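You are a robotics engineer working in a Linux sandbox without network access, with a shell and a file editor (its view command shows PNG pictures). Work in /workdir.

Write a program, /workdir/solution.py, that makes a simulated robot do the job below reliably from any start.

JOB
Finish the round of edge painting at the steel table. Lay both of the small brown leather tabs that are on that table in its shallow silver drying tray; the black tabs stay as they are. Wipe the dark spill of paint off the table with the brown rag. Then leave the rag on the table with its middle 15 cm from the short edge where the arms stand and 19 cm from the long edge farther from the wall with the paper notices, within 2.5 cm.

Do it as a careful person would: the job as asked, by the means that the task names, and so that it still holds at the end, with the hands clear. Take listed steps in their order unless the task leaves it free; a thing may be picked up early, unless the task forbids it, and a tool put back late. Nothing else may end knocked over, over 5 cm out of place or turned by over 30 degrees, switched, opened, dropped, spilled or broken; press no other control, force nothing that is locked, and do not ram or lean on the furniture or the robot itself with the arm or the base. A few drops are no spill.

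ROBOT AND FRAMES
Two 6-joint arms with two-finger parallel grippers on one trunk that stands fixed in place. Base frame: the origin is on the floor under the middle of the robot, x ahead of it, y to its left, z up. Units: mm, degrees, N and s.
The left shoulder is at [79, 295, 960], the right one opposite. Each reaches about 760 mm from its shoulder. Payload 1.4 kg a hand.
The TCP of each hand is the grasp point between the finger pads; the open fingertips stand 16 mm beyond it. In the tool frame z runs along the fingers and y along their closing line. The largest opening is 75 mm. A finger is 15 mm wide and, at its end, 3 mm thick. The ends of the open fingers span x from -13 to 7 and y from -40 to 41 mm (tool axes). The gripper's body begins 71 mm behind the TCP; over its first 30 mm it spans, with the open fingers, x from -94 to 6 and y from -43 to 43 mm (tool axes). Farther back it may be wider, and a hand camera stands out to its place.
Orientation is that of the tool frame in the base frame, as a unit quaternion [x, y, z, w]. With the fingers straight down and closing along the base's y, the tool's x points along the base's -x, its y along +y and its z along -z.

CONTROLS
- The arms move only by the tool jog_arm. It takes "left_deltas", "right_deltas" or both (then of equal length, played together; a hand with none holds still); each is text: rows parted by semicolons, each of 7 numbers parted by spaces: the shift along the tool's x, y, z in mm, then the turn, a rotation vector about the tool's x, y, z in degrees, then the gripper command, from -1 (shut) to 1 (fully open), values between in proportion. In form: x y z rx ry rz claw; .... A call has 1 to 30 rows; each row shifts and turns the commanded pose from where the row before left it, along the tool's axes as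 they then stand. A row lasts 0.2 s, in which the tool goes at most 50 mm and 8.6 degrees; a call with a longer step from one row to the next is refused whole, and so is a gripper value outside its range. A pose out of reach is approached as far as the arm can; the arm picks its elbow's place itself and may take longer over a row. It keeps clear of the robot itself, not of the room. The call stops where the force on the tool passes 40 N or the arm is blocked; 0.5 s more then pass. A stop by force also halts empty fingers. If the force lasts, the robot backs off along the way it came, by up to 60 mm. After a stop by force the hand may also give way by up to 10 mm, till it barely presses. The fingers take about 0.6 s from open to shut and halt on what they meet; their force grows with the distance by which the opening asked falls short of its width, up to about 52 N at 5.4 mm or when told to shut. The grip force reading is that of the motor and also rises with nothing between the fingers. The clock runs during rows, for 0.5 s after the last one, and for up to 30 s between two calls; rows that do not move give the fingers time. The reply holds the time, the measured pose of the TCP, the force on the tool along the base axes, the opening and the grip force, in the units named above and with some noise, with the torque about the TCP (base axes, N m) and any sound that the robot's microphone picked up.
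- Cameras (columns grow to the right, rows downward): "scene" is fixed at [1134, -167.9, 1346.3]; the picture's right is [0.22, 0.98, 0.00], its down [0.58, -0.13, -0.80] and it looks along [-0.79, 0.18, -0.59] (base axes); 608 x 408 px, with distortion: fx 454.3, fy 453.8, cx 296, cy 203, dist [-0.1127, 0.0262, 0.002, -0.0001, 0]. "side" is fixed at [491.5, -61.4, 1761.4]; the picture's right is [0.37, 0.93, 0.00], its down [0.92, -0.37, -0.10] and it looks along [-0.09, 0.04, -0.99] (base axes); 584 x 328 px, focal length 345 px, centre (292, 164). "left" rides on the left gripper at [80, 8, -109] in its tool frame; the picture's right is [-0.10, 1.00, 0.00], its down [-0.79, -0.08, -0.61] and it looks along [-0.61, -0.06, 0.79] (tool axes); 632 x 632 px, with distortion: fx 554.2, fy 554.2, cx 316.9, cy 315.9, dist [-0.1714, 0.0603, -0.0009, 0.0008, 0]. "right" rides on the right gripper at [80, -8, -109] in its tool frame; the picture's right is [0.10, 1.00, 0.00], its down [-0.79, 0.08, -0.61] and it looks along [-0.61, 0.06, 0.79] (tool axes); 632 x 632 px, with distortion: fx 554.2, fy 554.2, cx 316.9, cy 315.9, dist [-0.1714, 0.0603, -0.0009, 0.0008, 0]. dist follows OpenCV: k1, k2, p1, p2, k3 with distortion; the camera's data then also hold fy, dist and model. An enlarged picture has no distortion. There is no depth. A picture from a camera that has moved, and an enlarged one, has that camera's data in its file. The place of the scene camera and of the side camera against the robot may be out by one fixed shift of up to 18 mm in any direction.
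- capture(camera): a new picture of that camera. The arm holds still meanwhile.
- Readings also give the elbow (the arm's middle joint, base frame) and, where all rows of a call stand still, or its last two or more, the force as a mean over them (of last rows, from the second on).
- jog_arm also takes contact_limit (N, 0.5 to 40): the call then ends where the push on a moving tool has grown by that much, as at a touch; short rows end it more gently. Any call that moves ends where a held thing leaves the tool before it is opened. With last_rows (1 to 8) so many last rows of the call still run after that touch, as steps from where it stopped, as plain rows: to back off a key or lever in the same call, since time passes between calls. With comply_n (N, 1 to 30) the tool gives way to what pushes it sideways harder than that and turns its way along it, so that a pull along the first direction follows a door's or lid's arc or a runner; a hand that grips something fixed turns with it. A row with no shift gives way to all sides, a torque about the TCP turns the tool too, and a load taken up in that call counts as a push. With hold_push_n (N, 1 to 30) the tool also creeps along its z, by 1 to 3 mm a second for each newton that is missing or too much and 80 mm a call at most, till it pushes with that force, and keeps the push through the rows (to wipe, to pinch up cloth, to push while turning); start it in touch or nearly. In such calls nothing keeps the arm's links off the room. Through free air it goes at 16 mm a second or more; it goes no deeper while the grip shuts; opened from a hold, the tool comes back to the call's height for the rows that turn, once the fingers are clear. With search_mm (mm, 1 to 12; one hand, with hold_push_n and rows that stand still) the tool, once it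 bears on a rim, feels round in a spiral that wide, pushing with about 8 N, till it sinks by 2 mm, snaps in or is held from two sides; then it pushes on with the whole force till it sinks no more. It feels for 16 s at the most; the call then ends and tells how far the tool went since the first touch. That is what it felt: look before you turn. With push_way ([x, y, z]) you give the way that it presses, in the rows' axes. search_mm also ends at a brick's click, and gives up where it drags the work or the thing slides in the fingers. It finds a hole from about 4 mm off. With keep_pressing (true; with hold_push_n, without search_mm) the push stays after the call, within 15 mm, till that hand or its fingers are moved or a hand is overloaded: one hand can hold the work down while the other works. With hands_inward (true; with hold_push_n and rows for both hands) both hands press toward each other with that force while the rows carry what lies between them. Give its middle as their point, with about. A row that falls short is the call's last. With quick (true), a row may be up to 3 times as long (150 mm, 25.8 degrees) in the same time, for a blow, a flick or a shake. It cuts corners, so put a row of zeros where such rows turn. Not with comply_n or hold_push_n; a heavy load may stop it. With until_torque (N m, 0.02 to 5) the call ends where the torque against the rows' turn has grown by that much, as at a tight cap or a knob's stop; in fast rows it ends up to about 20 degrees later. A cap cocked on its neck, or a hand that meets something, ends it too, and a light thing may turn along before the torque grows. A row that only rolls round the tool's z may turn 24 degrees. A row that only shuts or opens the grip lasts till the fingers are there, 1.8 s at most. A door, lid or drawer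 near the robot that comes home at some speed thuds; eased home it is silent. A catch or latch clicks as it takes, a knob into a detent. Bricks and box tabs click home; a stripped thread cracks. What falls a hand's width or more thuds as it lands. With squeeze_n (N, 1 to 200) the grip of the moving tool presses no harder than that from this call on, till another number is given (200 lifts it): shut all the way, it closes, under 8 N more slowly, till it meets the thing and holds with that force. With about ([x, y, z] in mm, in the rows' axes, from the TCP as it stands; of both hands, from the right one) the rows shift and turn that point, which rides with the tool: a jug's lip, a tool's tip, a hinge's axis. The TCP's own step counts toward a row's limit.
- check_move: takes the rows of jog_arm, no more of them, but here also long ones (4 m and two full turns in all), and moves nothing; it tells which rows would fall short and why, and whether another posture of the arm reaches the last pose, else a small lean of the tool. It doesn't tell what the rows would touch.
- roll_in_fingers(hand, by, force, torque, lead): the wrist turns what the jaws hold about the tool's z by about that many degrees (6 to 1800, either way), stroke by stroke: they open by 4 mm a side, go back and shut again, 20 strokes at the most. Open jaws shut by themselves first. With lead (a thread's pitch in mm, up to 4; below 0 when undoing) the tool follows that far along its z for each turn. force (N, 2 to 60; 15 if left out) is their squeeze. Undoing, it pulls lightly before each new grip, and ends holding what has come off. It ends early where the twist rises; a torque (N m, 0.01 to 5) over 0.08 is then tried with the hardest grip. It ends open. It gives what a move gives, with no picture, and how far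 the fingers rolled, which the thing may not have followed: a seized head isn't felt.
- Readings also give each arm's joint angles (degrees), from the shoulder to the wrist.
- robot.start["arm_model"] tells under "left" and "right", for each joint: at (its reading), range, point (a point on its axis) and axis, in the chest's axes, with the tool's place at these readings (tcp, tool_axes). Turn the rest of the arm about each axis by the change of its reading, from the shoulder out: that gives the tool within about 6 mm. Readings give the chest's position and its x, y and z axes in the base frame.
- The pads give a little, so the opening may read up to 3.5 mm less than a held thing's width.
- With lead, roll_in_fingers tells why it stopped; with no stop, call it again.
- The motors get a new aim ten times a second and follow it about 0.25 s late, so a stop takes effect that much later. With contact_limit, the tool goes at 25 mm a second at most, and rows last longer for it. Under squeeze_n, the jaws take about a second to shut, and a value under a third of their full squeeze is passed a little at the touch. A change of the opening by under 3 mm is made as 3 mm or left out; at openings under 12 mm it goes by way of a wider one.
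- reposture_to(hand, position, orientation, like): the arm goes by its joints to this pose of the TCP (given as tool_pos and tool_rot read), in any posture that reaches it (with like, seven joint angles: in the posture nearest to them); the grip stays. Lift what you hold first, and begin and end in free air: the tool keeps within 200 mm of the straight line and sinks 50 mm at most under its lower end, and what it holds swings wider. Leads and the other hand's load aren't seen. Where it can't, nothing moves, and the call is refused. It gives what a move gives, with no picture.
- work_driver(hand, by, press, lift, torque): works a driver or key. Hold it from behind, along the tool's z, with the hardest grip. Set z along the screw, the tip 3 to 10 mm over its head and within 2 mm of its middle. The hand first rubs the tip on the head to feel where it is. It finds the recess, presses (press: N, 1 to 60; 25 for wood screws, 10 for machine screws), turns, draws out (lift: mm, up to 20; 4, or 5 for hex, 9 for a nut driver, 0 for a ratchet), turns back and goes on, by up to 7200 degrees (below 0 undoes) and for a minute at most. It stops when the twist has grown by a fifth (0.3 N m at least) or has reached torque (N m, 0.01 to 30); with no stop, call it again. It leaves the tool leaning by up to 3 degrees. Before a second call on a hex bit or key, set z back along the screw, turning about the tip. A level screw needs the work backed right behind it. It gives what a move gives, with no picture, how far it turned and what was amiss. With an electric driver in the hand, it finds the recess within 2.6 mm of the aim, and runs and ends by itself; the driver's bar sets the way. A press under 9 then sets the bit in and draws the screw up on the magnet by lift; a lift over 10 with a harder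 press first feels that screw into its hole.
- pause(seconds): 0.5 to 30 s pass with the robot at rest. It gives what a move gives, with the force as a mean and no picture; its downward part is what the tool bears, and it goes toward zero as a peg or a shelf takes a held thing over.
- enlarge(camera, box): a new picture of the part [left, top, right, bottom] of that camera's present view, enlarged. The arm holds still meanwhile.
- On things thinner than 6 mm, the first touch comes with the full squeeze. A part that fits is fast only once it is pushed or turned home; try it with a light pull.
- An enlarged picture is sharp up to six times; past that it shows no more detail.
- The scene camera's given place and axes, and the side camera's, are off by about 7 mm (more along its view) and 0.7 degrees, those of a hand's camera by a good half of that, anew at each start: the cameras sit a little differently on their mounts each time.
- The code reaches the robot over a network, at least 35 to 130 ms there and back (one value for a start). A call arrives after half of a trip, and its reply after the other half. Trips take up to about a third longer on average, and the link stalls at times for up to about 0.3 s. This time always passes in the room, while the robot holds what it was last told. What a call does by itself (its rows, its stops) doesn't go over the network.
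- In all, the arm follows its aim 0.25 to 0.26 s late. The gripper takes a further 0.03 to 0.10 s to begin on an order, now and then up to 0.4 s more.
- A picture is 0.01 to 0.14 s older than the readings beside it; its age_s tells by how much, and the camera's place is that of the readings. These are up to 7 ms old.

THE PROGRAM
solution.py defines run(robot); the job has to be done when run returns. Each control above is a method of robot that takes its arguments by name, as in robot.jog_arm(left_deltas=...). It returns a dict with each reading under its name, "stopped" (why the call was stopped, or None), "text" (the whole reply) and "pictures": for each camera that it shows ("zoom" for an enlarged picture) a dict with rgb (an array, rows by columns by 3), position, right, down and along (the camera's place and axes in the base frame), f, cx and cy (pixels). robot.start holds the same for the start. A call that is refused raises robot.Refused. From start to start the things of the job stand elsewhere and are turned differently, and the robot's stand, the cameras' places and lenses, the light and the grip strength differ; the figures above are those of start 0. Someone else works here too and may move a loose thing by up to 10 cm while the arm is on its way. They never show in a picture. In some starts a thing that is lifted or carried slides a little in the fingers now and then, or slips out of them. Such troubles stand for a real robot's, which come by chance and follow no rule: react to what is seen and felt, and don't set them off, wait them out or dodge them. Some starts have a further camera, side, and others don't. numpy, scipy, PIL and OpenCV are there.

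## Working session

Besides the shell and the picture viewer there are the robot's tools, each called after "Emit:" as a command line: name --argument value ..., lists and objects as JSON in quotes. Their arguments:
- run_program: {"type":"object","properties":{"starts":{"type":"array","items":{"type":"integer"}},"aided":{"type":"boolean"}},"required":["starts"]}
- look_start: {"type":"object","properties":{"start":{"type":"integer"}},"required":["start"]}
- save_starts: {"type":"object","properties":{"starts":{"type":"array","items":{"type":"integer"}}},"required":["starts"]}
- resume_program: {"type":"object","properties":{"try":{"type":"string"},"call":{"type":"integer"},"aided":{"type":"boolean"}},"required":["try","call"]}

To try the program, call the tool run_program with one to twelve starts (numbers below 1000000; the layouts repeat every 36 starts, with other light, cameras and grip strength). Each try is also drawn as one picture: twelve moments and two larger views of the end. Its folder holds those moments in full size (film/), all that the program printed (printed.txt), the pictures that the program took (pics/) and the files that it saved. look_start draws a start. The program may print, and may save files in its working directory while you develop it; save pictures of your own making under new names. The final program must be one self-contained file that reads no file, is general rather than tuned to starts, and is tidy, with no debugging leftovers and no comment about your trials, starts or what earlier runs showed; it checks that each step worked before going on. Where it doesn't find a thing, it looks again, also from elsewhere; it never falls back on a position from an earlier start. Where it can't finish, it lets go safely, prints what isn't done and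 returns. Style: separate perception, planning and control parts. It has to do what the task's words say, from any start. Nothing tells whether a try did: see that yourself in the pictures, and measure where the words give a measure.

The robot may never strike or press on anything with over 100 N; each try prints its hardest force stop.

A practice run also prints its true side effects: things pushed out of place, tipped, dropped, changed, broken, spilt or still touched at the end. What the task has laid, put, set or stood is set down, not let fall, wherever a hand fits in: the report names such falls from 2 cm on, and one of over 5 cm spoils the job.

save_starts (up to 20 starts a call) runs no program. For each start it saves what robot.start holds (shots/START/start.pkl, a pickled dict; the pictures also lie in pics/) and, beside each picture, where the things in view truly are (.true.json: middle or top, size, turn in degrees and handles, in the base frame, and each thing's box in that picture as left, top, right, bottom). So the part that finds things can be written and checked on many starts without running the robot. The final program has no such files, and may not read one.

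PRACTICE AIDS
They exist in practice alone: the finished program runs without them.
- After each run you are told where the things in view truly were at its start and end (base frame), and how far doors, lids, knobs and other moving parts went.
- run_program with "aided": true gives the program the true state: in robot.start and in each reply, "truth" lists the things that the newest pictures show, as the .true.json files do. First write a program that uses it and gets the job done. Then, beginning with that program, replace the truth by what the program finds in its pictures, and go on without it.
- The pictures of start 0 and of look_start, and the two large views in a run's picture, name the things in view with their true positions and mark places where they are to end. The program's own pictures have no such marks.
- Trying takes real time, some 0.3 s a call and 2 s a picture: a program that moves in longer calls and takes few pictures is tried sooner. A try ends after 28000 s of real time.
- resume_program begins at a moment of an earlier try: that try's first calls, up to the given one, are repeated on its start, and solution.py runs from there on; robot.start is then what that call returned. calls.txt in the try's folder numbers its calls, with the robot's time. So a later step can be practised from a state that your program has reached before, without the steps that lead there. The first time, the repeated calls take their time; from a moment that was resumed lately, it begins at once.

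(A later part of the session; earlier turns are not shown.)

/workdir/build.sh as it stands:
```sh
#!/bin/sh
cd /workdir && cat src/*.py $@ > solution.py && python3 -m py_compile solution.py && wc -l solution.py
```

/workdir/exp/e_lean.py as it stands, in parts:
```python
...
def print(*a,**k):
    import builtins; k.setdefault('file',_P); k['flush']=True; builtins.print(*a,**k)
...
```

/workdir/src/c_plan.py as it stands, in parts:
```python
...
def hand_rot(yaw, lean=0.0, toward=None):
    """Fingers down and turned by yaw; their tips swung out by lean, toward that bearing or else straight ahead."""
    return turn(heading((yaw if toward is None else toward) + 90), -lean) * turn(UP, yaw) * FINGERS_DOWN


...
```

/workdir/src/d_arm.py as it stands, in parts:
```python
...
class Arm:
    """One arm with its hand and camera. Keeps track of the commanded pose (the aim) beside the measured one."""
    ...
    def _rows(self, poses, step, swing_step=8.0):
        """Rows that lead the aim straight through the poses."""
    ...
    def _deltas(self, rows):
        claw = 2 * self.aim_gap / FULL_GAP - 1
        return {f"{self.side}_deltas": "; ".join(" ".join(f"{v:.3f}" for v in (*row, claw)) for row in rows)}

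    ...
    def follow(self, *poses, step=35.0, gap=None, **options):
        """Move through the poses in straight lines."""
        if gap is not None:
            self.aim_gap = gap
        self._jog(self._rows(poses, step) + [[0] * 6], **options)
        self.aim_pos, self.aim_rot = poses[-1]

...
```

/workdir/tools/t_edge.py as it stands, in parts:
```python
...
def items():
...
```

Emit:
run_program --starts '[5040,5043,5046,5049,5060,5063,5066,5070]'

```text
start 5040: the program ran to its end; ended at 339 s after 394 calls; force stops 0; side effects: none; picture: runs/057_start5040/film.png
truly, at the start (base frame, mm): leather tab middle [392.0, -85.0, 751.0], turned -90.0 degrees; drying tray middle [600.0, -245.0, 758.0], turned 0.0 degrees; leather tab middle [410.0, -10.0, 751.0], turned 156.0 degrees; wiping rag middle [436.0, 143.0, 760.0], its own corners [[357.0, 187.0, 759.0], [362.0, 91.0, 762.0], [510.0, 70.0, 757.0], [502.0, 163.0, 760.0]], 39% lying open; steel table top [930.0, 80.0, 750.0], turned -90.0 degrees; pink paint box flap middle [364.0, -152.0, 807.0], turned to -0.0 degrees (shut 0.0, open 115.0); edge paint box middle [360.0, -194.0, 788.0], turned -95.0 degrees; pink box roller middle [358.0, -224.0, 794.0], turned to 0.0 degrees (shut 0.0, open 360.0); leather tab middle [340.0, -68.0, 751.0], turned -58.0 degrees; round bamboo stand middle [374.0, -199.0, 759.0], turned -90.0 degrees; leather tab middle [419.0, -96.0, 754.0], turned -45.0 degrees; leather tab middle [425.0, -118.0, 755.0], turned -63.0 degrees; leather tab middle [432.0, -76.0, 759.0], turned 2.0 degrees; leather tab middle [423.0, -82.0, 753.0], turned -13.0 degrees; leather tab middle [429.0, -78.0, 755.0], turned -7.0 degrees; leather tab middle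 [443.0, -99.0, 759.0], turned -43.0 degrees
truly, at the end (base frame, mm): leather tab middle [643.0, -252.0, 753.0], turned -175.0 degrees; drying tray middle [601.0, -249.0, 758.0], turned 0.0 degrees; leather tab middle [566.0, -250.0, 753.0], turned -168.0 degrees; wiping rag middle [444.0, 276.0, 760.0], its own corners [[371.0, 326.0, 760.0], [369.0, 225.0, 760.0], [513.0, 201.0, 765.0], [512.0, 292.0, 759.0]], 40% lying open; steel table top [930.0, 80.0, 750.0], turned -90.0 degrees; pink box roller middle [358.0, -224.0, 794.0], turned to 0.0 degrees (shut 0.0, open 360.0); edge paint box middle [360.0, -194.0, 788.0], turned -95.0 degrees; round bamboo stand middle [374.0, -199.0, 759.0], turned -90.0 degrees; pink paint box flap middle [364.0, -152.0, 807.0], turned to -0.0 degrees (shut 0.0, open 115.0); leather tab middle [444.0, -137.0, 755.0], turned -35.0 degrees; leather tab middle [460.0, -144.0, 761.0], turned 11.0 degrees; leather tab middle [470.0, -153.0, 753.0], turned 18.0 degrees; leather tab middle [484.0, -164.0, 753.0], turned -30.0 degrees; leather tab middle [425.0, -118.0, 755.0], turned -63.0 degrees; leather tab middle [473.0, -146.0, 759.0], turned -12.0 degrees; leather tab middle [475.0, -136.0, 755.0], turned -127.0 degrees
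truly, parts that move: pink paint box flap turns from 0 (shut) to 115 (open) degrees: -0 at the start, -0 to -0 on the way, -0 at the end; pink box roller turns from 0 (shut) to 360 (open) degrees: 0 at the start, 0 to 0 on the way, 0 at the end
fake tab shift [-1.5 45.1  0. ]
Tabs: the tab is not to be seen where it was.
fake tray shift [-38.   31.9   0. ]
fake tray shift [-78.7  45.6   0. ]
fake rag shift [-54.3  24.7   0. ]
Done.
t 338.8 calls 394

start 5043: the program ran to its end; ended at 760 s after 978 calls; force stops 0; side effects: tab was pushed out of place; picture: runs/057_start5043/film.png
truly, at the start (base frame, mm): leather tab middle [329.0, -135.0, 751.0], turned 94.0 degrees; drying tray middle [550.0, -295.0, 758.0], turned 0.0 degrees; leather tab middle [372.0, -65.0, 751.0], turned -90.0 degrees; wiping rag middle [386.0, 93.0, 760.0], its own corners [[307.0, 137.0, 759.0], [312.0, 41.0, 762.0], [460.0, 20.0, 757.0], [452.0, 113.0, 760.0]], 39% lying open; steel table top [880.0, 30.0, 750.0], turned -90.0 degrees; pink paint box flap middle [314.0, -202.0, 807.0], turned to -0.0 degrees (shut 0.0, open 115.0); leather tab middle [290.0, -118.0, 751.0], turned -58.0 degrees; leather tab middle [382.0, -126.0, 759.0], turned 2.0 degrees; leather tab middle [376.0, -102.0, 754.0], turned 37.0 degrees; leather tab middle [379.0, -128.0, 755.0], turned -7.0 degrees; leather tab middle [369.0, -146.0, 754.0], turned -45.0 degrees; leather tab middle [373.0, -132.0, 753.0], turned -13.0 degrees; leather tab middle [391.0, -95.0, 758.0], turned 54.0 degrees; leather tab middle [320.0, -47.0, 751.0], turned -68.0 degrees; leather tab middle [377.0, -108.0, 751.0], turned 51.0 degrees; leather tab middle [393.0, -149.0, 759.0], turned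 -43.0 degrees
truly, at the end (base frame, mm): leather tab middle [551.0, -228.0, 758.0], turned 1.0 degrees; drying tray middle [549.0, -294.0, 758.0], turned 0.0 degrees; leather tab middle [512.0, -297.0, 753.0], turned 178.0 degrees; wiping rag middle [396.0, 216.0, 760.0], its own corners [[323.0, 264.0, 760.0], [322.0, 163.0, 759.0], [468.0, 144.0, 762.0], [463.0, 236.0, 759.0]], 40% lying open; steel table top [880.0, 30.0, 750.0], turned -90.0 degrees; pink box roller middle [308.0, -274.0, 794.0], turned to 0.0 degrees (shut 0.0, open 360.0); edge paint box middle [310.0, -244.0, 788.0], turned -95.0 degrees; pink paint box flap middle [314.0, -202.0, 807.0], turned to -0.0 degrees (shut 0.0, open 115.0); round bamboo stand middle [324.0, -249.0, 759.0], turned -90.0 degrees; leather tab middle [410.0, -194.0, 761.0], turned 11.0 degrees; leather tab middle [394.0, -187.0, 755.0], turned -34.0 degrees; leather tab middle [434.0, -214.0, 753.0], turned -29.0 degrees; leather tab middle [420.0, -203.0, 753.0], turned 18.0 degrees; leather tab middle [423.0, -196.0, 759.0], turned -12.0 degrees; leather tab middle [375.0, -168.0, 755.0], turned -62.0 degrees; leather tab middle [389.0, -173.0, 752.0], turned 10.0 degrees
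truly, parts that move: pink paint box flap turns from 0 (shut) to 115 (open) degrees: -0 at the start, -0 to -0 on the way, -0 at the end; pink box roller turns from 0 (shut) to 360 (open) degrees: 0 at the start, 0 to 0 on the way, 0 at the end
fake tab shift [38.4 47.8  0. ]
Tabs: the tab is not to be seen where it was.
fake tray shift [-13.1  84.1   0. ]
fake tray shift [-23.7  63.3   0. ]
Tabs: the tab is not to be seen where it was.
Tabs: the tab is not to be seen where it was.
Tabs: the fingers did not get down beside the tab.
Tabs: the tab is not to be seen where it was.
Tabs: the tab is not to be seen where it was.
Tabs: the fingers did not get down beside the tab.
Tabs: the tab is not to be seen where it was.
Tabs: the fingers did not get down beside the tab.
Tabs: the tab is not to be seen where it was.
Tabs: the fingers did not get down beside the tab.
Tabs: the tab is not to be seen where it was.
fake rag shift [-91.    2.7   0. ]
Not done: not both brown tabs are in the tray.
t 760.2 calls 978

start 5046: the program ran to its end; ended at 358 s after 582 calls; force stops 0; side effects: none; picture: runs/057_start5046/film.png
truly, at the start (base frame, mm): leather tab middle [442.0, -35.0, 751.0], turned -90.0 degrees; drying tray middle [650.0, -195.0, 758.0], turned 0.0 degrees; leather tab middle [472.0, 35.0, 751.0], turned -90.0 degrees; wiping rag middle [486.0, 193.0, 760.0], its own corners [[407.0, 237.0, 759.0], [412.0, 141.0, 762.0], [560.0, 120.0, 757.0], [552.0, 213.0, 760.0]], 39% lying open; steel table top [980.0, 130.0, 750.0], turned -90.0 degrees; pink paint box flap middle [414.0, -102.0, 807.0], turned to -0.0 degrees (shut 0.0, open 115.0); edge paint box middle [410.0, -144.0, 788.0], turned -95.0 degrees; pink box roller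 middle [408.0, -174.0, 794.0], turned to 0.0 degrees (shut 0.0, open 360.0); round bamboo stand middle [424.0, -148.0, 759.0], turned -90.0 degrees; leather tab middle [390.0, -18.0, 751.0], turned -58.0 degrees; leather tab middle [475.0, -68.0, 755.0], turned -63.0 degrees; leather tab middle [469.0, -46.0, 754.0], turned -45.0 degrees; leather tab middle [473.0, -32.0, 753.0], turned -13.0 degrees; leather tab middle [484.0, -56.0, 752.0], turned 20.0 degrees; leather tab middle [374.0, 57.0, 751.0], turned -88.0 degrees; leather tab middle [489.0, -73.0, 752.0], turned 10.0 degrees
truly, at the end (base frame, mm): leather tab middle [442.0, -35.0, 751.0], turned -90.0 degrees; drying tray middle [650.0, -195.0, 758.0], turned 0.0 degrees; leather tab middle [472.0, 35.0, 751.0], turned -90.0 degrees; wiping rag middle [494.0, 321.0, 760.0], its own corners [[423.0, 372.0, 759.0], [416.0, 273.0, 762.0], [561.0, 245.0, 762.0], [561.0, 337.0, 759.0]], 40% lying open; steel table top [980.0, 130.0, 750.0], turned -90.0 degrees; pink box roller middle [408.0, -174.0, 794.0], turned to 0.0 degrees (shut 0.0, open 360.0); edge paint box middle [410.0, -144.0, 788.0], turned -95.0 degrees; leather tab middle [374.0, 57.0, 751.0], turned -88.0 degrees; leather tab middle [396.0, 64.0, 751.0], turned -66.0 degrees; pink paint box flap middle [414.0, -102.0, 807.0], turned to -0.0 degrees (shut 0.0, open 115.0)
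truly, parts that move: pink paint box flap turns from 0 (shut) to 115 (open) degrees: -0 at the start, -0 to -0 on the way, -0 at the end; pink box roller turns from 0 (shut) to 360 (open) degrees: 0 at the start, 0 to 0 on the way, 0 at the end
fake tab shift [53.7 37.8  0. ]
Tabs: the tab is not to be seen where it was.
Tabs: something is in the way over the tab.
Tabs: the tray was not found.
Tabs: the tray was not found.
Tabs: the tray was not found.
fake rag shift [-52.1 -83.8   0. ]
Not done: not both brown tabs are in the tray.
t 357.7 calls 582

start 5049: the program ran to its end; ended at 799 s after 1307 calls; force stops 0; side effects: none; picture: runs/057_start5049/film.png
truly, at the start (base frame, mm): leather tab middle [372.0, -31.0, 751.0], turned -72.0 degrees; drying tray middle [600.0, -195.0, 758.0], turned 0.0 degrees; leather tab middle [422.0, 35.0, 751.0], turned -90.0 degrees; wiping rag middle [436.0, 193.0, 760.0], its own corners [[357.0, 237.0, 759.0], [362.0, 141.0, 762.0], [510.0, 120.0, 757.0], [502.0, 213.0, 760.0]], 39% lying open; steel table top [930.0, 130.0, 750.0], turned -90.0 degrees; pink paint box flap middle [364.0, -102.0, 807.0], turned to -0.0 degrees (shut 0.0, open 115.0); edge paint box middle [360.0, -144.0, 788.0], turned -95.0 degrees; pink box roller middle [358.0, -174.0, 794.0], turned to 0.0 degrees (shut 0.0, open 360.0); leather tab middle [347.0, 64.0, 751.0], turned -66.0 degrees; leather tab middle [340.0, -18.0, 751.0], turned -58.0 degrees; leather tab middle [324.0, 57.0, 751.0], turned -88.0 degrees; leather tab middle [370.0, 53.0, 751.0], turned -68.0 degrees; round bamboo stand middle [374.0, -149.0, 759.0], turned -90.0 degrees; leather tab middle [439.0, 77.0, 751.0], turned -40.0 degrees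; leather tab middle [499.0, 126.0, 751.0], turned -45.0 degrees; leather tab middle [447.0, 64.0, 753.0], turned -79.0 degrees
truly, at the end (base frame, mm): leather tab middle [621.0, -127.0, 754.0], turned -172.0 degrees; drying tray middle [599.0, -201.0, 758.0], turned 1.0 degrees; leather tab middle [422.0, 35.0, 751.0], turned -90.0 degrees; wiping rag middle [444.0, 320.0, 760.0], its own corners [[371.0, 368.0, 759.0], [369.0, 269.0, 762.0], [513.0, 247.0, 766.0], [511.0, 338.0, 759.0]], 40% lying open; steel table top [930.0, 130.0, 750.0], turned -90.0 degrees; pink box roller middle [358.0, -174.0, 794.0], turned to 0.0 degrees (shut 0.0, open 360.0); edge paint box middle [360.0, -144.0, 788.0], turned -95.0 degrees; round bamboo stand middle [374.0, -149.0, 759.0], turned -90.0 degrees; pink paint box flap middle [364.0, -102.0, 807.0], turned to -0.0 degrees (shut 0.0, open 115.0); leather tab middle [347.0, 64.0, 751.0], turned -66.0 degrees; leather tab middle [324.0, 57.0, 751.0], turned -88.0 degrees; leather tab middle [460.0, -94.0, 761.0], turned 11.0 degrees; leather tab middle [444.0, -87.0, 755.0], turned -34.0 degrees; leather tab middle [484.0, -114.0, 753.0], turned -29.0 degrees; leather tab middle [470.0, -103.0, 753.0], turned 18.0 degrees; leather tab middle [473.0, -96.0, 759.0], turned -12.0 degrees
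truly, parts that move: pink paint box flap turns from 0 (shut) to 115 (open) degrees: -0 at the start, -0 to -0 on the way, -0 at the end; pink box roller turns from 0 (shut) to 360 (open) degrees: 0 at the start, 0 to 0 on the way, 0 at the end
fake tab shift [-2.  43.8  0. ]
Tabs: the tab is not to be seen where it was.
fake tray shift [44.8 79.3  0. ]
Tabs: the tab is not to be seen where it was.
Tabs: the tab is not to be seen where it was.
Tabs: the tab is not to be seen where it was.
Tabs: the tab is not to be seen where it was.
Tabs: the tab is not to be seen where it was.
Tabs: the tab is not to be seen where it was.
Tabs: the tab is not to be seen where it was.
Tabs: the tab is not to be seen where it was.
Tabs: the tab is not to be seen where it was.
Tabs: the tab is not to be seen where it was.
Tabs: the tab is not to be seen where it was.
Tabs: the tab is not to be seen where it was.
fake rag shift [13.6 67.4  0. ]
Not done: not both brown tabs are in the tray.
t 798.5 calls 1307

start 5060: the program ran to its end; ended at 387 s after 432 calls; force stops 0; side effects: brown tab was dropped, not set down; leather tab was let fall 6 cm into its place; leather tab was let fall 5 cm into its place; picture: runs/057_start5060/film.png
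truly, at the start (base frame, mm): leather tab middle [442.0, -135.0, 751.0], turned -90.0 degrees; drying tray middle [650.0, -295.0, 758.0], turned 0.0 degrees; leather tab middle [472.0, -65.0, 751.0], turned -90.0 degrees; wiping rag middle [486.0, 93.0, 760.0], its own corners [[407.0, 137.0, 759.0], [412.0, 41.0, 762.0], [560.0, 20.0, 757.0], [552.0, 113.0, 760.0]], 39% lying open; steel table top [980.0, 30.0, 750.0], turned -90.0 degrees; pink paint box flap middle [414.0, -202.0, 807.0], turned to -0.0 degrees (shut 0.0, open 115.0); edge paint box middle [410.0, -244.0, 788.0], turned -95.0 degrees; leather tab middle [390.0, -118.0, 751.0], turned -58.0 degrees; pink box roller middle [408.0, -274.0, 794.0], turned to 0.0 degrees (shut 0.0, open 360.0); leather tab middle [469.0, -146.0, 754.0], turned -45.0 degrees; round bamboo stand middle [424.0, -249.0, 759.0], turned -90.0 degrees; leather tab middle [475.0, -168.0, 755.0], turned -63.0 degrees; leather tab middle [482.0, -126.0, 759.0], turned 2.0 degrees; leather tab middle [473.0, -132.0, 753.0], turned -13.0 degrees; leather tab middle [479.0, -128.0, 755.0], turned -7.0 degrees; leather tab middle [374.0, -43.0, 751.0], turned -88.0 degrees
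truly, at the end (base frame, mm): leather tab middle [686.0, -283.0, 753.0], turned -176.0 degrees; drying tray middle [650.0, -295.0, 758.0], turned 0.0 degrees; leather tab middle [600.0, -315.0, 753.0], turned 178.0 degrees; wiping rag middle [497.0, 225.0, 760.0], its own corners [[423.0, 271.0, 759.0], [425.0, 169.0, 760.0], [572.0, 155.0, 765.0], [564.0, 246.0, 759.0]], 40% lying open; steel table top [980.0, 30.0, 750.0], turned -90.0 degrees; pink box roller middle [408.0, -274.0, 794.0], turned to 0.0 degrees (shut 0.0, open 360.0); edge paint box middle [410.0, -244.0, 788.0], turned -95.0 degrees; pink paint box flap middle [414.0, -202.0, 807.0], turned to -0.0 degrees (shut 0.0, open 115.0); round bamboo stand middle [424.0, -249.0, 759.0], turned -90.0 degrees; leather tab middle [390.0, -118.0, 751.0], turned -58.0 degrees; leather tab middle [475.0, -168.0, 755.0], turned -63.0 degrees; leather tab middle [494.0, -187.0, 755.0], turned -35.0 degrees; leather tab middle [510.0, -194.0, 761.0], turned 11.0 degrees; leather tab middle [469.0, -146.0, 754.0], turned -45.0 degrees; leather tab middle [520.0, -203.0, 753.0], turned 18.0 degrees; leather tab middle [523.0, -196.0, 759.0], turned -12.0 degrees
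truly, parts that move: pink paint box flap turns from 0 (shut) to 115 (open) degrees: -0 at the start, -0 to -0 on the way, -0 at the end; pink box roller turns from 0 (shut) to 360 (open) degrees: 0 at the start, 0 to 0 on the way, 0 at the end
fake tab shift [-13.   80.3   0. ]
Tabs: the tab is not to be seen where it was.
fake tray shift [21.6 83.1  0. ]
fake tray shift [24.1 46.9  0. ]
fake rag shift [-39.3  41.2   0. ]
Done.
t 386.9 calls 432

start 5063: the program ran to its end; ended at 518 s after 625 calls; force stops 0; side effects: none; picture: runs/057_start5063/film.png
truly, at the start (base frame, mm): leather tab middle [442.0, -85.0, 751.0], turned -90.0 degrees; drying tray middle [650.0, -245.0, 758.0], turned 0.0 degrees; leather tab middle [472.0, -15.0, 751.0], turned -90.0 degrees; wiping rag middle [486.0, 143.0, 760.0], its own corners [[407.0, 187.0, 759.0], [412.0, 91.0, 762.0], [560.0, 70.0, 757.0], [552.0, 163.0, 760.0]], 39% lying open; steel table top [980.0, 80.0, 750.0], turned -90.0 degrees; pink box roller middle [408.0, -224.0, 794.0], turned to 0.0 degrees (shut 0.0, open 360.0); leather tab middle [397.0, 14.0, 751.0], turned -66.0 degrees; leather tab middle [374.0, 7.0, 751.0], turned -88.0 degrees; leather tab middle [420.0, 3.0, 751.0], turned -68.0 degrees; edge paint box middle [410.0, -194.0, 788.0], turned -95.0 degrees; leather tab middle [489.0, 27.0, 751.0], turned -40.0 degrees; leather tab middle [549.0, 76.0, 751.0], turned -45.0 degrees; leather tab middle [497.0, 14.0, 753.0], turned -79.0 degrees; leather tab middle [520.0, 25.0, 752.0], turned 75.0 degrees; round bamboo stand middle [424.0, -199.0, 759.0], turned -90.0 degrees; leather tab middle [532.0, 30.0, 754.0], turned 33.0 degrees
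truly, at the end (base frame, mm): leather tab middle [442.0, -85.0, 751.0], turned -90.0 degrees; drying tray middle [650.0, -245.0, 758.0], turned 0.0 degrees; leather tab middle [467.0, -17.0, 751.0], turned -108.0 degrees; wiping rag middle [500.0, 276.0, 760.0], its own corners [[427.0, 321.0, 759.0], [425.0, 223.0, 761.0], [571.0, 205.0, 764.0], [568.0, 296.0, 759.0]], 40% lying open; steel table top [980.0, 80.0, 750.0], turned -90.0 degrees
truly, parts that move: pink box roller turns from 0 (shut) to 360 (open) degrees: 0 at the start, 0 to 0 on the way, 0 at the end; pink paint box flap turns from 0 (shut) to 115 (open) degrees: -0 at the start, -0 to -0 on the way, -0 at the end
fake tab shift [20.9 62.1  0. ]
Tabs: the tab is not to be seen where it was.
Tabs: the fingers did not get down beside the tab.
Tabs: something is in the way over the tab.
Tabs: the tray was not found.
Tabs: the tray was not found.
Tabs: the tray was not found.
fake rag shift [ 67.7 -19.    0. ]
Not done: not both brown tabs are in the tray.
t 518.0 calls 625

start 5066: the program ran to its end; ended at 559 s after 643 calls; force stops 0; side effects: brown tab was dropped, not set down; leather tab was let fall 74 cm into its place; picture: runs/057_start5066/film.png
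truly, at the start (base frame, mm): leather tab middle [392.0, -85.0, 751.0], turned -90.0 degrees; drying tray middle [600.0, -245.0, 758.0], turned 0.0 degrees; leather tab middle [422.0, -15.0, 751.0], turned -90.0 degrees; wiping rag middle [436.0, 143.0, 760.0], its own corners [[357.0, 187.0, 759.0], [362.0, 91.0, 762.0], [510.0, 70.0, 757.0], [502.0, 163.0, 760.0]], 39% lying open; steel table top [930.0, 80.0, 750.0], turned -90.0 degrees; leather tab middle [347.0, 14.0, 751.0], turned -66.0 degrees; leather tab middle [324.0, 7.0, 751.0], turned -88.0 degrees; leather tab middle [439.0, 27.0, 751.0], turned -40.0 degrees; leather tab middle [370.0, 3.0, 751.0], turned -68.0 degrees; leather tab middle [499.0, 76.0, 751.0], turned -45.0 degrees; leather tab middle [447.0, 14.0, 753.0], turned -79.0 degrees; leather tab middle [470.0, 25.0, 752.0], turned 75.0 degrees; leather tab middle [482.0, 30.0, 754.0], turned 33.0 degrees; pink box roller middle [358.0, -224.0, 794.0], turned to 0.0 degrees (shut 0.0, open 360.0); leather tab middle [519.0, 42.0, 758.0], turned 1.0 degrees; leather tab middle [465.0, 2.0, 751.0], turned -96.0 degrees
truly, at the end (base frame, mm): leather tab middle [392.0, -85.0, 751.0], turned -90.0 degrees; drying tray middle [600.0, -245.0, 758.0], turned 0.0 degrees; leather tab middle [410.0, -550.0, 71.0], turned 177.0 degrees; wiping rag middle [445.0, 270.0, 760.0], its own corners [[370.0, 319.0, 759.0], [372.0, 217.0, 760.0], [517.0, 199.0, 766.0], [512.0, 289.0, 759.0]], 40% lying open; steel table top [930.0, 80.0, 750.0], turned -90.0 degrees; pink box roller middle [384.0, -215.0, 794.0], turned to -0.1 degrees (shut 0.0, open 360.0); round bamboo stand middle [375.0, -198.0, 759.0], turned -90.0 degrees; edge paint box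 middle [395.0, -188.0, 788.0], turned -113.0 degrees; pink paint box flap middle [412.0, -150.0, 807.0], turned to -0.0 degrees (shut 0.0, open 115.0)
truly, parts that move: pink box roller turns from 0 (shut) to 360 (open) degrees: 0 at the start, -0.1 to 0 on the way, -0.1 at the end; pink paint box flap turns from 0 (shut) to 115 (open) degrees: -0 at the start, -0 to -0 on the way, -0 at the end
fake tab shift [65.9 27.4  0. ]
Tabs: the tab is not to be seen where it was.
fake tray shift [-78.1   9.2   0. ]
Tabs: something is in the way over the tab.
Tabs: the tab is not to be seen where it was.
Tabs: the tab is not to be seen where it was.
Tabs: the tab is not to be seen where it was.
Tabs: the tab is not to be seen where it was.
Tabs: the tab is not to be seen where it was.
Tabs: the tab is not to be seen where it was.
Tabs: the tab is not to be seen where it was.
Tabs: the tab is not to be seen where it was.
Tabs: the tab is not to be seen where it was.
Tabs: the tab is not to be seen where it was.
Tabs: the tab is not to be seen where it was.
fake rag shift [26.6 55.3  0. ]
Not done: not both brown tabs are in the tray.
t 559.1 calls 643

start 5070: the program ran to its end; ended at 632 s after 809 calls; force stops 0; side effects: none; picture: runs/057_start5070/film.png
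truly, at the start (base frame, mm): leather tab middle [392.0, -85.0, 751.0], turned -90.0 degrees; drying tray middle [600.0, -245.0, 758.0], turned 0.0 degrees; leather tab middle [422.0, -15.0, 751.0], turned -90.0 degrees; wiping rag middle [436.0, 143.0, 760.0], its own corners [[357.0, 187.0, 759.0], [362.0, 91.0, 762.0], [510.0, 70.0, 757.0], [502.0, 163.0, 760.0]], 39% lying open; steel table top [930.0, 80.0, 750.0], turned -90.0 degrees; pink paint box flap middle [364.0, -152.0, 807.0], turned to -0.0 degrees (shut 0.0, open 115.0); edge paint box middle [360.0, -194.0, 788.0], turned -95.0 degrees; pink box roller middle [358.0, -224.0, 794.0], turned to 0.0 degrees (shut 0.0, open 360.0); leather tab middle [340.0, -68.0, 751.0], turned -58.0 degrees; round bamboo stand middle [374.0, -198.0, 759.0], turned -90.0 degrees; leather tab middle [419.0, -96.0, 754.0], turned -45.0 degrees; leather tab middle [425.0, -118.0, 755.0], turned -63.0 degrees; leather tab middle [423.0, -82.0, 753.0], turned -13.0 degrees; leather tab middle [432.0, -75.0, 759.0], turned 2.0 degrees; leather tab middle [429.0, -78.0, 755.0], turned -7.0 degrees; leather tab middle [324.0, 7.0, 751.0], turned -88.0 degrees
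truly, at the end (base frame, mm): leather tab middle [524.0, -277.0, 760.0], turned -180.0 degrees; drying tray middle [600.0, -245.0, 758.0], turned 0.0 degrees; leather tab middle [538.0, -279.0, 758.0], turned 178.0 degrees; wiping rag middle [448.0, 271.0, 760.0], its own corners [[377.0, 322.0, 759.0], [371.0, 221.0, 759.0], [516.0, 195.0, 764.0], [516.0, 287.0, 759.0]], 40% lying open; steel table top [930.0, 80.0, 750.0], turned -90.0 degrees; pink box roller middle [358.0, -224.0, 794.0], turned to 0.0 degrees (shut 0.0, open 360.0); edge paint box middle [360.0, -194.0, 788.0], turned -95.0 degrees; pink paint box flap middle [364.0, -152.0, 807.0], turned to -0.0 degrees (shut 0.0, open 115.0); round bamboo stand middle [374.0, -198.0, 759.0], turned -90.0 degrees; leather tab middle [444.0, -136.0, 755.0], turned -35.0 degrees
truly, parts that move: pink paint box flap turns from 0 (shut) to 115 (open) degrees: -0 at the start, -0 to -0 on the way, -0 at the end; pink box roller turns from 0 (shut) to 360 (open) degrees: 0 at the start, 0 to 0 on the way, 0 at the end
fake tab shift [ 1.2 58.2  0. ]
Tabs: the tab is not to be seen where it was.
fake tray shift [-9.2 67.5  0. ]
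fake tray shift [55.5 63.1  0. ]
Tabs: no further brown tab was found.
Tabs: no further brown tab was found.
fake rag shift [50.9 11.7  0. ]
Not done: the rows must be a list of 1 to 30 entries.
t 632.1 calls 808
```

```bash
cd /workdir; grep -v drift_between runs/057_start5046/trace.txt | cut -c1-200 | head -90
```

```text
[  0    0.0] let_go None left tip [333.1 211.3 961.1] lag [0. 0. 0.] gap 75.0 lean 0
[  1    2.2] let_go None right tip [318.3 -96.8 925.4] lag [0. 0. 0.] gap 75.0 lean 1
[  2    2.2] find_tray -> Flat([ 649. -193.  766.] yaw 0 tilt [0. 0.])
[  7    7.0] travel True right tip [ 535.5 -211.1  916.5] lag [ 0.4 -2.8  4.9] gap 75.0 lean 18
[ 10    8.1] find_tray -> Flat([ 650.  -192.1  766. ] yaw -3 tilt [0. 0.])
[ 10    8.1] tabs_in_tray [] box (array([ 416.4, -133.5,  750. ]), 17230)
[ 13   10.1] travel True right tip [ 607.7 -198.9  821.3] lag [1.9 1.3 5.3] gap 45.0 lean 24
[ 16   11.2] measure_camera_offset -> [-1.9  1.7 -4.8]
[ 19   15.1] travel True right tip [350.7 -28.5 932.8] lag [-1.1 -2.   0.9] gap 75.0 lean 1
[ 27   19.3] travel True right tip [430.2 -27.2 839.3] lag [-1.5  0.   3.6] gap 75.0 lean 6
[ 31   20.4] see_tab Flat([442.1 -25.9 754.9] yaw 89 tilt [-1.2 -2.1])
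[ 35   21.9] see_tab Flat([440.2 -29.5 754.4] yaw 89 tilt [-0.2 -0.2])
[ 40   24.8] travel True right tip [ 533.6 -209.4  906.1] lag [-2.2 -1.8 -5.4] gap 75.0 lean 17
[ 43   25.9] find_tray -> Flat([ 649.  -193.1  766. ] yaw 0 tilt [0. 0.])
[ 43   25.9] tabs_in_tray [] box (array([ 416.4, -133.5,  750. ]), 17230)
[ 46   28.5] travel True right tip [391.6 -63.5 928.1] lag [-1.6 -0.5 -3.2] gap 75.0 lean 6
[ 47   28.5] find_tray -> Flat([ 649.  -193.1  766. ] yaw 0 tilt [0. 0.])
[ 49   30.4] travel True right tip [ 388.7 -145.9  956. ] lag [-2.  -0.4 -6. ] gap 75.0 lean 1
[ 52   31.5] survey (array([ 414.2, -123.9,  750. ]), 13620)
[ 53   31.5] choose_pinch Pinch(yaw 0 spot [0. 0.] gap 22.0 m -0.3 lean -6)
[ 54   33.2]    NOTE t: 33.2
left_tool_pos: [251.5, 421.7, 968.4]
left_tool_rot: [-0.002, 1.0, 0.001, -0.003]
left_wrist_force: [1.4, 0.5, 0.3]
left_wrist_torque: [0.08, 0.03, 0.03]
left_finger_gap: 75.0
left_grip_force: 0.0
left_joint angles: [-27.2, -1.3, 0.0, 108.6, 72.9, 90.2, -27.0]
left_elbow: [71.8, 306.0, 1223.9]
right_tool_pos: [450.4, -58.2, 914.8]
right_tool_rot: [-0.494, 0.869, -0.006, 0.024]
right_wrist_force: [-10.1, -6.8, -3.7]
right_wrist_torque: [0.25, -0.23, -0.02]
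right_finger_gap: 30.5
right_grip_force: 0.1
right_joint angles: [34.4, 56.7, 0.0, 35.4, 85.3, 90.9, -24.9]
right_elbow: [257.9, -163
[ 57   34.4] see_tab None
[ 57   34.4] reach_round TROUBLE the tab is not to be seen where it was
[ 58   35.2]    NOTE t: 35.2
left_tool_pos: [251.5, 421.6, 968.4]
left_tool_rot: [-0.002, 1.0, 0.001, -0.003]
left_wrist_force: [0.6, 0.0, -0.1]
left_wrist_torque: [0.02, 0.04, 0.02]
left_finger_gap: 75.0
left_grip_force: 0.1
left_joint angles: [-27.2, -1.3, 0.0, 108.6, 72.9, 90.2, -27.0]
left_elbow: [71.8, 306.0, 1223.9]
right_tool_pos: [448.8, -58.8, 913.4]
right_tool_rot: [-0.494, 0.869, -0.006, 0.019]
right_wrist_force: [4.2, 3.1, -0.9]
right_wrist_torque: [0.18, -0.25, -0.02]
right_finger_gap: 30.5
right_grip_force: 0.0
right_joint angles: [34.5, 56.7, 0.0, 35.6, 85.5, 90.9, -24.8]
right_elbow: [257.9, -163.9
[ 58   35.2] let_go None right tip [449.1 -59.2 897.4] lag [-36.5 -62.1  58.4] gap 30.5 lean 2
[ 60   38.2] travel True right tip [ 429.5 -292.4  977.4] lag [-154.1  -93.8   48.1] gap 74.8 lean 3
[ 63   39.4] find_tray -> Flat([ 649.3 -206.2  766. ] yaw -3 tilt [0. 0.])
[ 63   39.4] tabs_in_tray [] box (array([ 414.2, -123.9,  750. ]), 13620)
[ 66   42.1] travel True right tip [389.3 -73.4 992.4] lag [-58.5 -48.4  65.4] gap 74.8 lean 9
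[ 72   45.2] travel True right tip [437.  -28.8 907.5] lag [-29.1 -62.6  71.7] gap 74.8 lean 9
[ 76   46.3] see_tab Flat([469.9  40.6 757.6] yaw 89 tilt [0.3 0.1])
[ 78   49.0] travel True right tip [ 287.8 -144.9 1016.6] lag [-102.1   -9.1   54.6] gap 74.8 lean 3
[ 81   50.2] survey (array([ 404.2, -128.1,  750. ]), 15128)
[ 84   50.2] choose_pinch Pinch(yaw 0 spot [0. 0.] gap 22.0 m 2.7 lean 6)
[ 89   54.3] see_tab Flat([470.1  42.5 756.5] yaw 89 tilt [ 0.5 -0.5])
[ 90   56.6] set_gap None right tip [451.3 -21.  875.5] lag [-20.6 -63.6  72.7] gap 21.5 lean 10
[ 92   61.5]    NOTE t: 61.5
left_tool_pos: [251.2, 421.4, 968.3]
left_tool_rot: [-0.002, 1.0, 0.001, -0.003]
left_wrist_force: [1.1, 1.4, 0.6]
left_wrist_torque: [0.02, 0.01, 0.04]
left_finger_gap: 75.0
left_grip_force: 0.0
left_joint angles: [-27.2, -1.4, 0.0, 108.7, 72.9, 90.2, -27.0]
left_elbow: [71.8, 306.0, 1223.9]
right_tool_pos: [478.1, 5.2, 865.4]
right_tool_rot: [-0.499, 0.861, 0.045, 0.087]
right_wrist_force: [-3.0, -2.1, -1.0]
right_wrist_torque: [0.03, -0.06, 0.02]
right_finger_gap: 21.5
right_grip_force: 0.1
right_joint angles: [36.8, 70.7, 0.0, 18.7, 80.1, 86.1, -23.1]
right_elbow: [275.9, -139.0, 1
[ 93   62.9]    NOTE t: 62.9
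left_tool_pos: [251.2, 421.4, 968.3]
left_tool_rot: [-0.002, 1.0, 0.001, -0.003]
left_wrist_force: [0.6, -0.9, 0.4]
left_wrist_torque: [0.02, 0.04, 0.07]
```

View /workdir/runs/057_start5046/film.png

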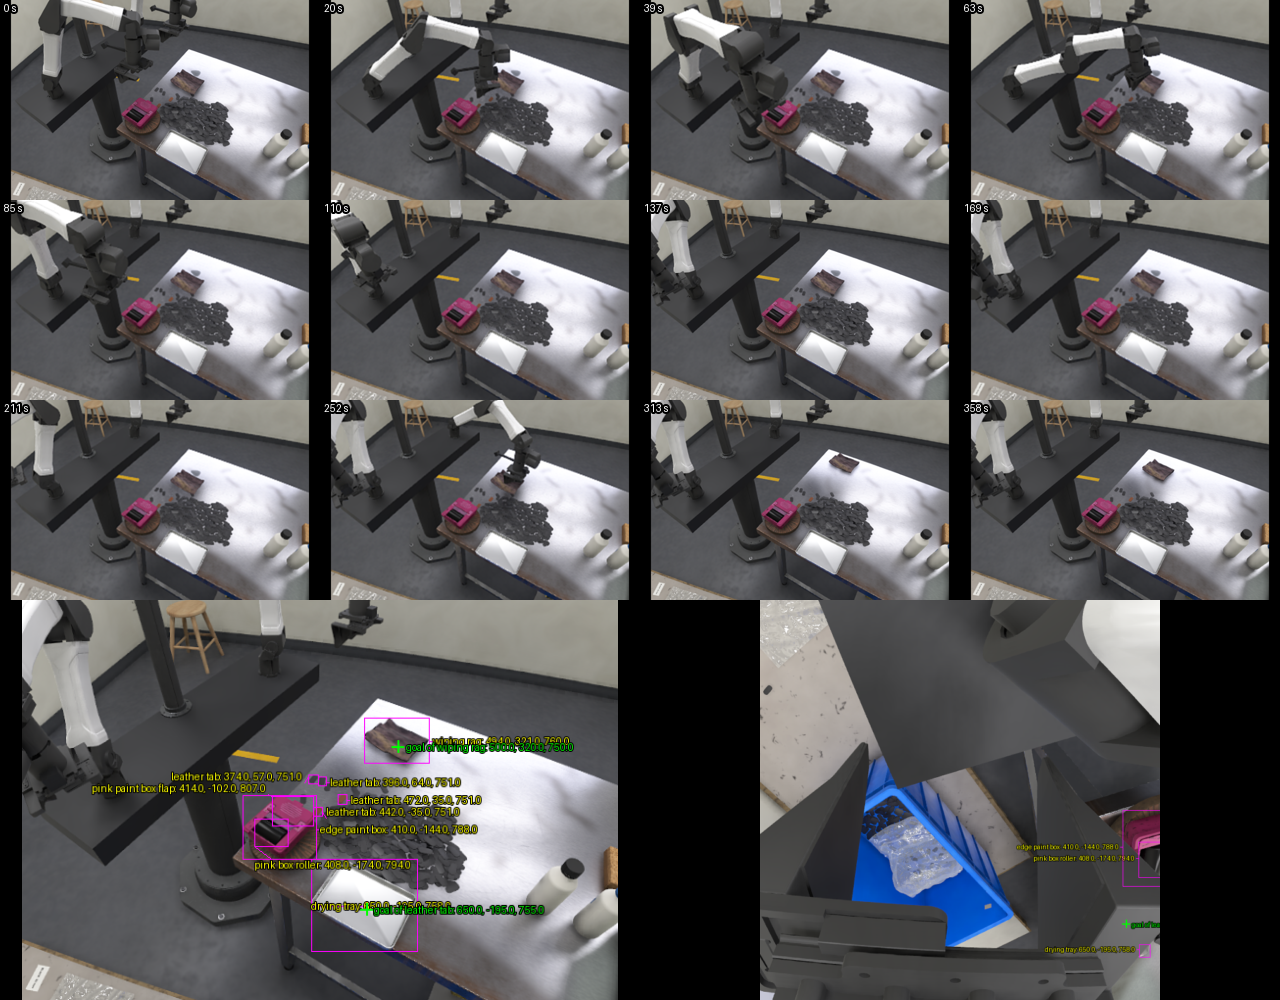

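```bash
cd /workdir; sed -n 50,62p runs/057_start5046/calls.txt | cut -c1-400; ls runs/057_start5046; for r in runs/0[45]*; do [ -f $r/trace.txt ] && { c=$(grep -c NOTE $r/trace.txt); [ $c -gt 0 ] && echo $r $c; }; done; grep -rh "short" exp/*.py | head
```

```text
50 30.4 s capture
51 31.5 s pause
52 31.6 s capture
53 31.7 s check_move
54 33.2 s jog_arm
55 33.3 s capture
56 34.4 s pause
57 34.4 s capture
58 35.2 s jog_arm
59 35.3 s check_move
60 38.2 s jog_arm
61 38.3 s capture
62 39.4 s pause
calls.txt
film
film.png
pics
printed.txt
solution.py
trace.txt
runs/051_start2040 1
runs/057_start5046 15
runs/057_start5060 2
runs/057_start5063 14
runs/057_start5066 3
runs/057_start5070 2
            elif k=='jog_arm' and ('thud' in rep['text'] or 'sound' in rep['text'] or 'short' in rep['text']): T('   NOTE',rep['text'][:600])
        """Shut the fingers with that force, and again where that was cut short because a thing shifted in them."""
        """Shut the fingers with that force, and again where that was cut short because a thing shifted in them."""
            elif k=='jog_arm' and ('thud' in rep['text'] or 'sound' in rep['text'] or 'short' in rep['text']): T('   NOTE',rep['text'][:600])
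```

```bash
cd /workdir; f(){ grep -v -e drift_between -e '^left_' -e '^right_' $1 | cut -c1-190; }; f runs/057_start5063/trace.txt | sed -n 14,50p; echo; echo 5043; f runs/057_start5043/trace.txt | grep -n -e carry_over -e find_tray -e let_go -e TROUBLE -e tabs_in -e NOTE | head -50
```

```text
[ 39   27.9] find_tray -> Flat([ 643.2 -243.8  766. ] yaw 3 tilt [0. 0.])
[ 39   27.9] tabs_in_tray [] box (array([ 422.1, -172.5,  750. ]), 16715)
[ 42   30.8] travel True right tip [423.5 -45.2 932. ] lag [-1.3  1.9  1.2] gap 75.0 lean 7
[ 43   30.8] find_tray -> Flat([ 655.2 -239.8  766. ] yaw 0 tilt [0. 0.])
[ 45   33.0] travel True right tip [ 398.9 -178.4  958.3] lag [ 3.3  3.4 -3.7] gap 75.0 lean 0
[ 48   34.3] survey (array([ 418.9, -171.8,  750. ]), 12526)
[ 52   34.3] choose_pinch Pinch(yaw 180 spot [-0. -0.] gap 22.0 m 2.4 lean 12)
[ 53   37.1]    NOTE t: 37.1
[ 58   39.6] see_tab None
[ 58   39.6] reach_round TROUBLE the tab is not to be seen where it was
[ 59   40.7]    NOTE t: 40.7
[ 59   40.7] let_go None right tip [462.6 -12.5 879.5] lag [-22.6 -56.4  40.3] gap 30.8 lean 9
[ 63   44.2] travel True right tip [ 437.5 -303.5  969. ] lag [-105.3  -51.7   50. ] gap 74.8 lean 10
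[ 66   45.5] find_tray -> Flat([ 642.2 -244.8  766. ] yaw 0 tilt [0. 0.])
[ 66   45.5] tabs_in_tray [] box (array([ 418.9, -171.8,  750. ]), 12526)
[ 70   48.7] travel True right tip [403.7 -30.6 974.2] lag [-30.3 -29.6  54.4] gap 74.8 lean 10
[ 76   51.9] travel True right tip [425.5 -60.2 893.3] lag [-37.7 -40.8  57.6] gap 74.8 lean 5
[ 80   53.1] see_tab Flat([470.5 -14.4 754.1] yaw -89 tilt [0.4 0. ])
[ 83   56.2] travel True right tip [ 300.4 -190.5 1020.1] lag [-76.9  -2.9  61.9] gap 74.8 lean 5
[ 86   57.5] survey (array([ 406.5, -180.1,  750. ]), 15004)
[ 88   57.5] choose_pinch Pinch(yaw 180 spot [-0. -0.] gap 22.0 m 2.7 lean 6)
[ 93   62.1] see_tab Flat([469.4 -11.1 753.5] yaw -89 tilt [ 0.5 -0.4])
[ 94   64.6] set_gap None right tip [433.4 -61.8 853.1] lag [-37.6 -48.3  53.9] gap 21.6 lean 4
[ 97   71.4]    NOTE t: 71.4
[ 99   73.6]    NOTE t: 73.6
[115   92.6] sink_to False right tip [470.2 -10.1 762.6] lag [-24.8 -71.5  50.3] gap 21.6 lean 4
[119   93.8] see_tab Flat([471.  -13.  752.6] yaw -89 tilt [ 0.5 -0.4])
[119   93.8] is_over False [2.  1.  9.9] Pinch(yaw 180 spot [-0. -0.] gap 22.0 m 3.0 lean 6)
[123   98.2] sink_to False right tip [471.7 -12.2 758.1] lag [-26.4 -70.9  51. ] gap 21.6 lean 4
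[127   99.4] see_tab Flat([471.7 -13.7 752.5] yaw -89 tilt [ 0.5 -0.4])
[127   99.4] is_over True [0.5 0.3 5.5] Pinch(yaw 180 spot [-0. -0.] gap 22.0 m 3.0 lean 6)
[136  108.7] sink_to True right tip [472.3 -12.5 752.2] lag [-24.8 -68.1  58.5] gap 21.8 lean 5
[136  108.7] reach_round TROUBLE the fingers did not get down beside the tab
[136  108.7] pick_up TROUBLE the fingers did not get down beside the tab
[137  110.7]    NOTE t: 110.7
[138  111.7]    NOTE t: 111.7
[138  111.7] let_go None right tip [460.  -19.7 837.8] lag [-26.4 -67.8  -1.2] gap 21.6 lean 4

5043
1:[  0    0.0] let_go None left tip [361.2 156.7 925.3] lag [0. 0. 0.] gap 75.0 lean 0
2:[  1    2.7] let_go None right tip [ 315.5 -106.   951. ] lag [0. 0. 0.] gap 75.0 lean 0
3:[  2    2.7] find_tray -> Flat([ 563. -273.  766.] yaw 0 tilt [0. 0.])
5:[  8    8.6] find_tray -> Flat([ 552. -300.  766.] yaw 0 tilt [0. 0.])
6:[  8    8.6] tabs_in_tray [] box (array([ 341. , -215.9,  750. ]), 16874)
14:[ 35   25.7] find_tray -> Flat([ 544.8 -297.4  766. ] yaw 3 tilt [0. 0.])
15:[ 35   25.7] tabs_in_tray [] box (array([ 341. , -215.9,  750. ]), 16874)
17:[ 38   28.6] find_tray -> Flat([ 560.8 -273.4  766. ] yaw 0 tilt [0. 0.])
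22:[ 48   36.4] reach_round TROUBLE the tab is not to be seen where it was
23:[ 49   37.7] let_go None right tip [405.  -15.7 834.3] lag [ 1.1  1.  -4.7] gap 31.3 lean 0
25:[ 54   42.2] find_tray -> Flat([ 547.8 -296.4  766. ] yaw 0 tilt [0. 0.])
26:[ 54   42.2] tabs_in_tray [] box (array([ 324.7, -220.7,  750. ]), 11595)
44:[115   98.0] carry_over tip [ 501.9 -209.8  791.4] lag [2.  2.6 3.4] gap 14.5 lean 1
45:[116   98.0] find_tray -> Flat([ 548.2 -298.8  766. ] yaw 3 tilt [0. 0.])
46:[118   99.8] carry_over tip [ 513.8 -300.   791.4] lag [0.3 0.7 3.4] gap 14.5 lean 1
47:[119   99.8] find_tray -> None
52:[137  122.1] let_go None right tip [ 498.7 -298.7  830.5] lag [-3.6  1.3 -8.5] gap 25.2 lean 1
53:[137  122.1] let_go None right tip [ 498.7 -298.7  830.5] lag [-3.6  1.3 -8.5] gap 25.2 lean 1
55:[142  124.8] find_tray -> Flat([ 547.2 -297.9  766. ] yaw 3 tilt [0. 0.])
56:[142  124.8] tabs_in_tray [array([-33.5,  -3.3, -14. ])] box (array([ 319.6, -223.8,  750. ]), 12942)
77:[223  190.1] carry_over tip [ 548.2 -232.1  790.7] lag [-0.4  1.2  2.7] gap 1.9 lean 6
78:[224  190.1] find_tray -> None
83:[245  216.3] let_go None right tip [ 532.7 -210.6  830.8] lag [-1.  -1.9 -8.3] gap 24.8 lean 6
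84:[245  216.3] let_go None right tip [ 532.7 -210.6  830.8] lag [-1.  -1.9 -8.3] gap 24.8 lean 6
86:[250  219.3] find_tray -> Flat([ 548.5 -293.6  766. ] yaw 0 tilt [0. 0.])
87:[250  219.3] tabs_in_tray [array([-31.4,  -4.1, -14. ])] box (array([ 316.3, -226.4,  750. ]), 13506)
98:[292  247.3] reach_round TROUBLE the tab is not to be seen where it was
99:[292  247.3] pick_up TROUBLE the tab is not to be seen where it was
100:[294  250.0] let_go None right tip [ 545.9 -226.5  830.6] lag [-1.1 -0.7 -8.7] gap 21.8 lean 11
102:[299  252.9] find_tray -> Flat([ 547.6 -296.7  766. ] yaw 3 tilt [0. 0.])
103:[299  252.9] tabs_in_tray [array([-33. ,  -2.2, -14. ])] box (array([ 315. , -226.1,  750. ]), 13746)
112:[328  270.1] reach_round TROUBLE the tab is not to be seen where it was
113:[328  270.1] pick_up TROUBLE the tab is not to be seen where it was
114:[329  271.6] let_go None right tip [ 544.1 -225.2  830.3] lag [-1.5 -1.4 -8.7] gap 46.6 lean 1
116:[334  275.9] find_tray -> Flat([ 548.6 -297.6  766. ] yaw 3 tilt [0. 0.])
117:[334  275.9] tabs_in_tray [array([-34.2,  -1.5, -14. ])] box (array([ 315.2, -225.8,  750. ]), 13631)
130:[377  308.7] reach_round TROUBLE the fingers did not get down beside the tab
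131:[377  308.7] pick_up TROUBLE the fingers did not get down beside the tab
132:[379  311.2] let_go None right tip [ 533.6 -231.5  833.8] lag [-1.3  1.  -5.2] gap 36.8 lean 0
134:[385  315.8] find_tray -> Flat([ 545.5 -294.8  766. ] yaw 3 tilt [0. 0.])
135:[385  315.8] tabs_in_tray [array([-29.5,  -4.2, -14. ])] box (array([ 314.8, -226.1,  750. ]), 13769)
147:[432  344.9] reach_round TROUBLE the tab is not to be seen where it was
148:[432  344.9] pick_up TROUBLE the tab is not to be seen where it was
149:[434  347.3] let_go None right tip [ 547.6 -228.3  832.8] lag [ 0.5 -0.2 -6.5] gap 21.6 lean 11
151:[439  350.2] find_tray -> Flat([ 546.5 -295.8  766. ] yaw 3 tilt [0. 0.])
152:[439  350.2] tabs_in_tray [array([-32.5,  -2.9, -14. ])] box (array([ 315.5, -226.1,  750. ]), 13492)
161:[473  367.5] reach_round TROUBLE the tab is not to be seen where it was
162:[473  367.5] pick_up TROUBLE the tab is not to be seen where it was
163:[474  368.9] let_go None right tip [ 545.7 -222.9  829. ] lag [ -0.5  -0.5 -10.1] gap 46.6 lean 5
165:[479  373.2] find_tray -> Flat([ 549.5 -296.7  766. ] yaw 3 tilt [0. 0.])
```

```bash
cd /workdir; grep -B3 -A24 NOTE runs/051_start2040/trace.txt | grep -v -e '^left_' -e '^right_' | cut -c1-200; cat > exp/e_short.py <<'EOF'


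def run(robot):
    a=Arm(robot,'right')
    def show(rep):
        print({k:v for k,v in rep.items() if k not in('text','pictures') and not k.startswith('left') and 'chest' not in k})
        print('   TEXT:',[l for l in rep['text'].split('\n') if not l.startswith(('left_','right_','chest','t:'))])
    a.follow((np.array([500.,-250,900]),hand_rot(0)))
    print('pos',a.pos,'aim',a.aim_pos)
    rows=a._rows([(np.array([900.,-250,900]),hand_rot(0))],35)
    print(len(rows),robot.check_move(**a._deltas(rows))['text'])
    show(robot.jog_arm(**a._deltas(rows+[[0]*6])))
    show(robot.jog_arm(**a._deltas([[0]*6]*2)))
    show(robot.jog_arm(**a._deltas([[20,0,0,0,0,0]]*5+[[0]*6])))
    show(robot.jog_arm(**a._deltas([[20,0,0,0,0,0]]*5+[[0]*6])))
    # roll limit
    show(robot.jog_arm(**a._deltas([[0,0,0,0,0,8]]*29+[[0]*6])))
    show(robot.jog_arm(**a._deltas([[0,0,0,0,0,-8]]*5+[[0]*6])))
EOF
./build.sh exp/dev.py exp/e_short.py
```

```text
[216  155.7] find_tray -> None
[228  169.9] sink_to True right tip [ 696.  -302.5  766.9] lag [15.5 -0.  16.5] gap 30.2 lean 40
[229  171.7] set_gap None right tip [ 694.2 -302.3  766.4] lag [13.7  0.2 16.1] gap 30.9 lean 39
[230  173.5]    NOTE t: 173.5
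[230  173.5] set_gap None right tip [ 696.3 -301.5  768.6] lag [15.7  1.  18.1] gap 41.0 lean 40
[232  176.2] let_go None right tip [ 662.8 -302.   836.5] lag [-5.3  0.4 -6.3] gap 41.0 lean 40
[232  176.2] let_go None right tip [ 662.8 -302.   836.5] lag [-5.3  0.4 -6.3] gap 41.0 lean 40
[236  178.1] travel True right tip [ 543.9 -301.9  906.4] lag [-14.1   0.9 -13. ] gap 74.9 lean 16
[239  179.2] drift_between -> 0.345
[239  179.2] find_tray -> Flat([ 649.9 -306.1  766. ] yaw 0 tilt [0. 0.])
[239  179.2] tabs_in_tray [array([ 56.7,   0.6, -14. ]), array([-29.3,  -1.1, -14. ])] box (array([ 415.9, -229.7,  750. ]), 14092)
1385 solution.py
```

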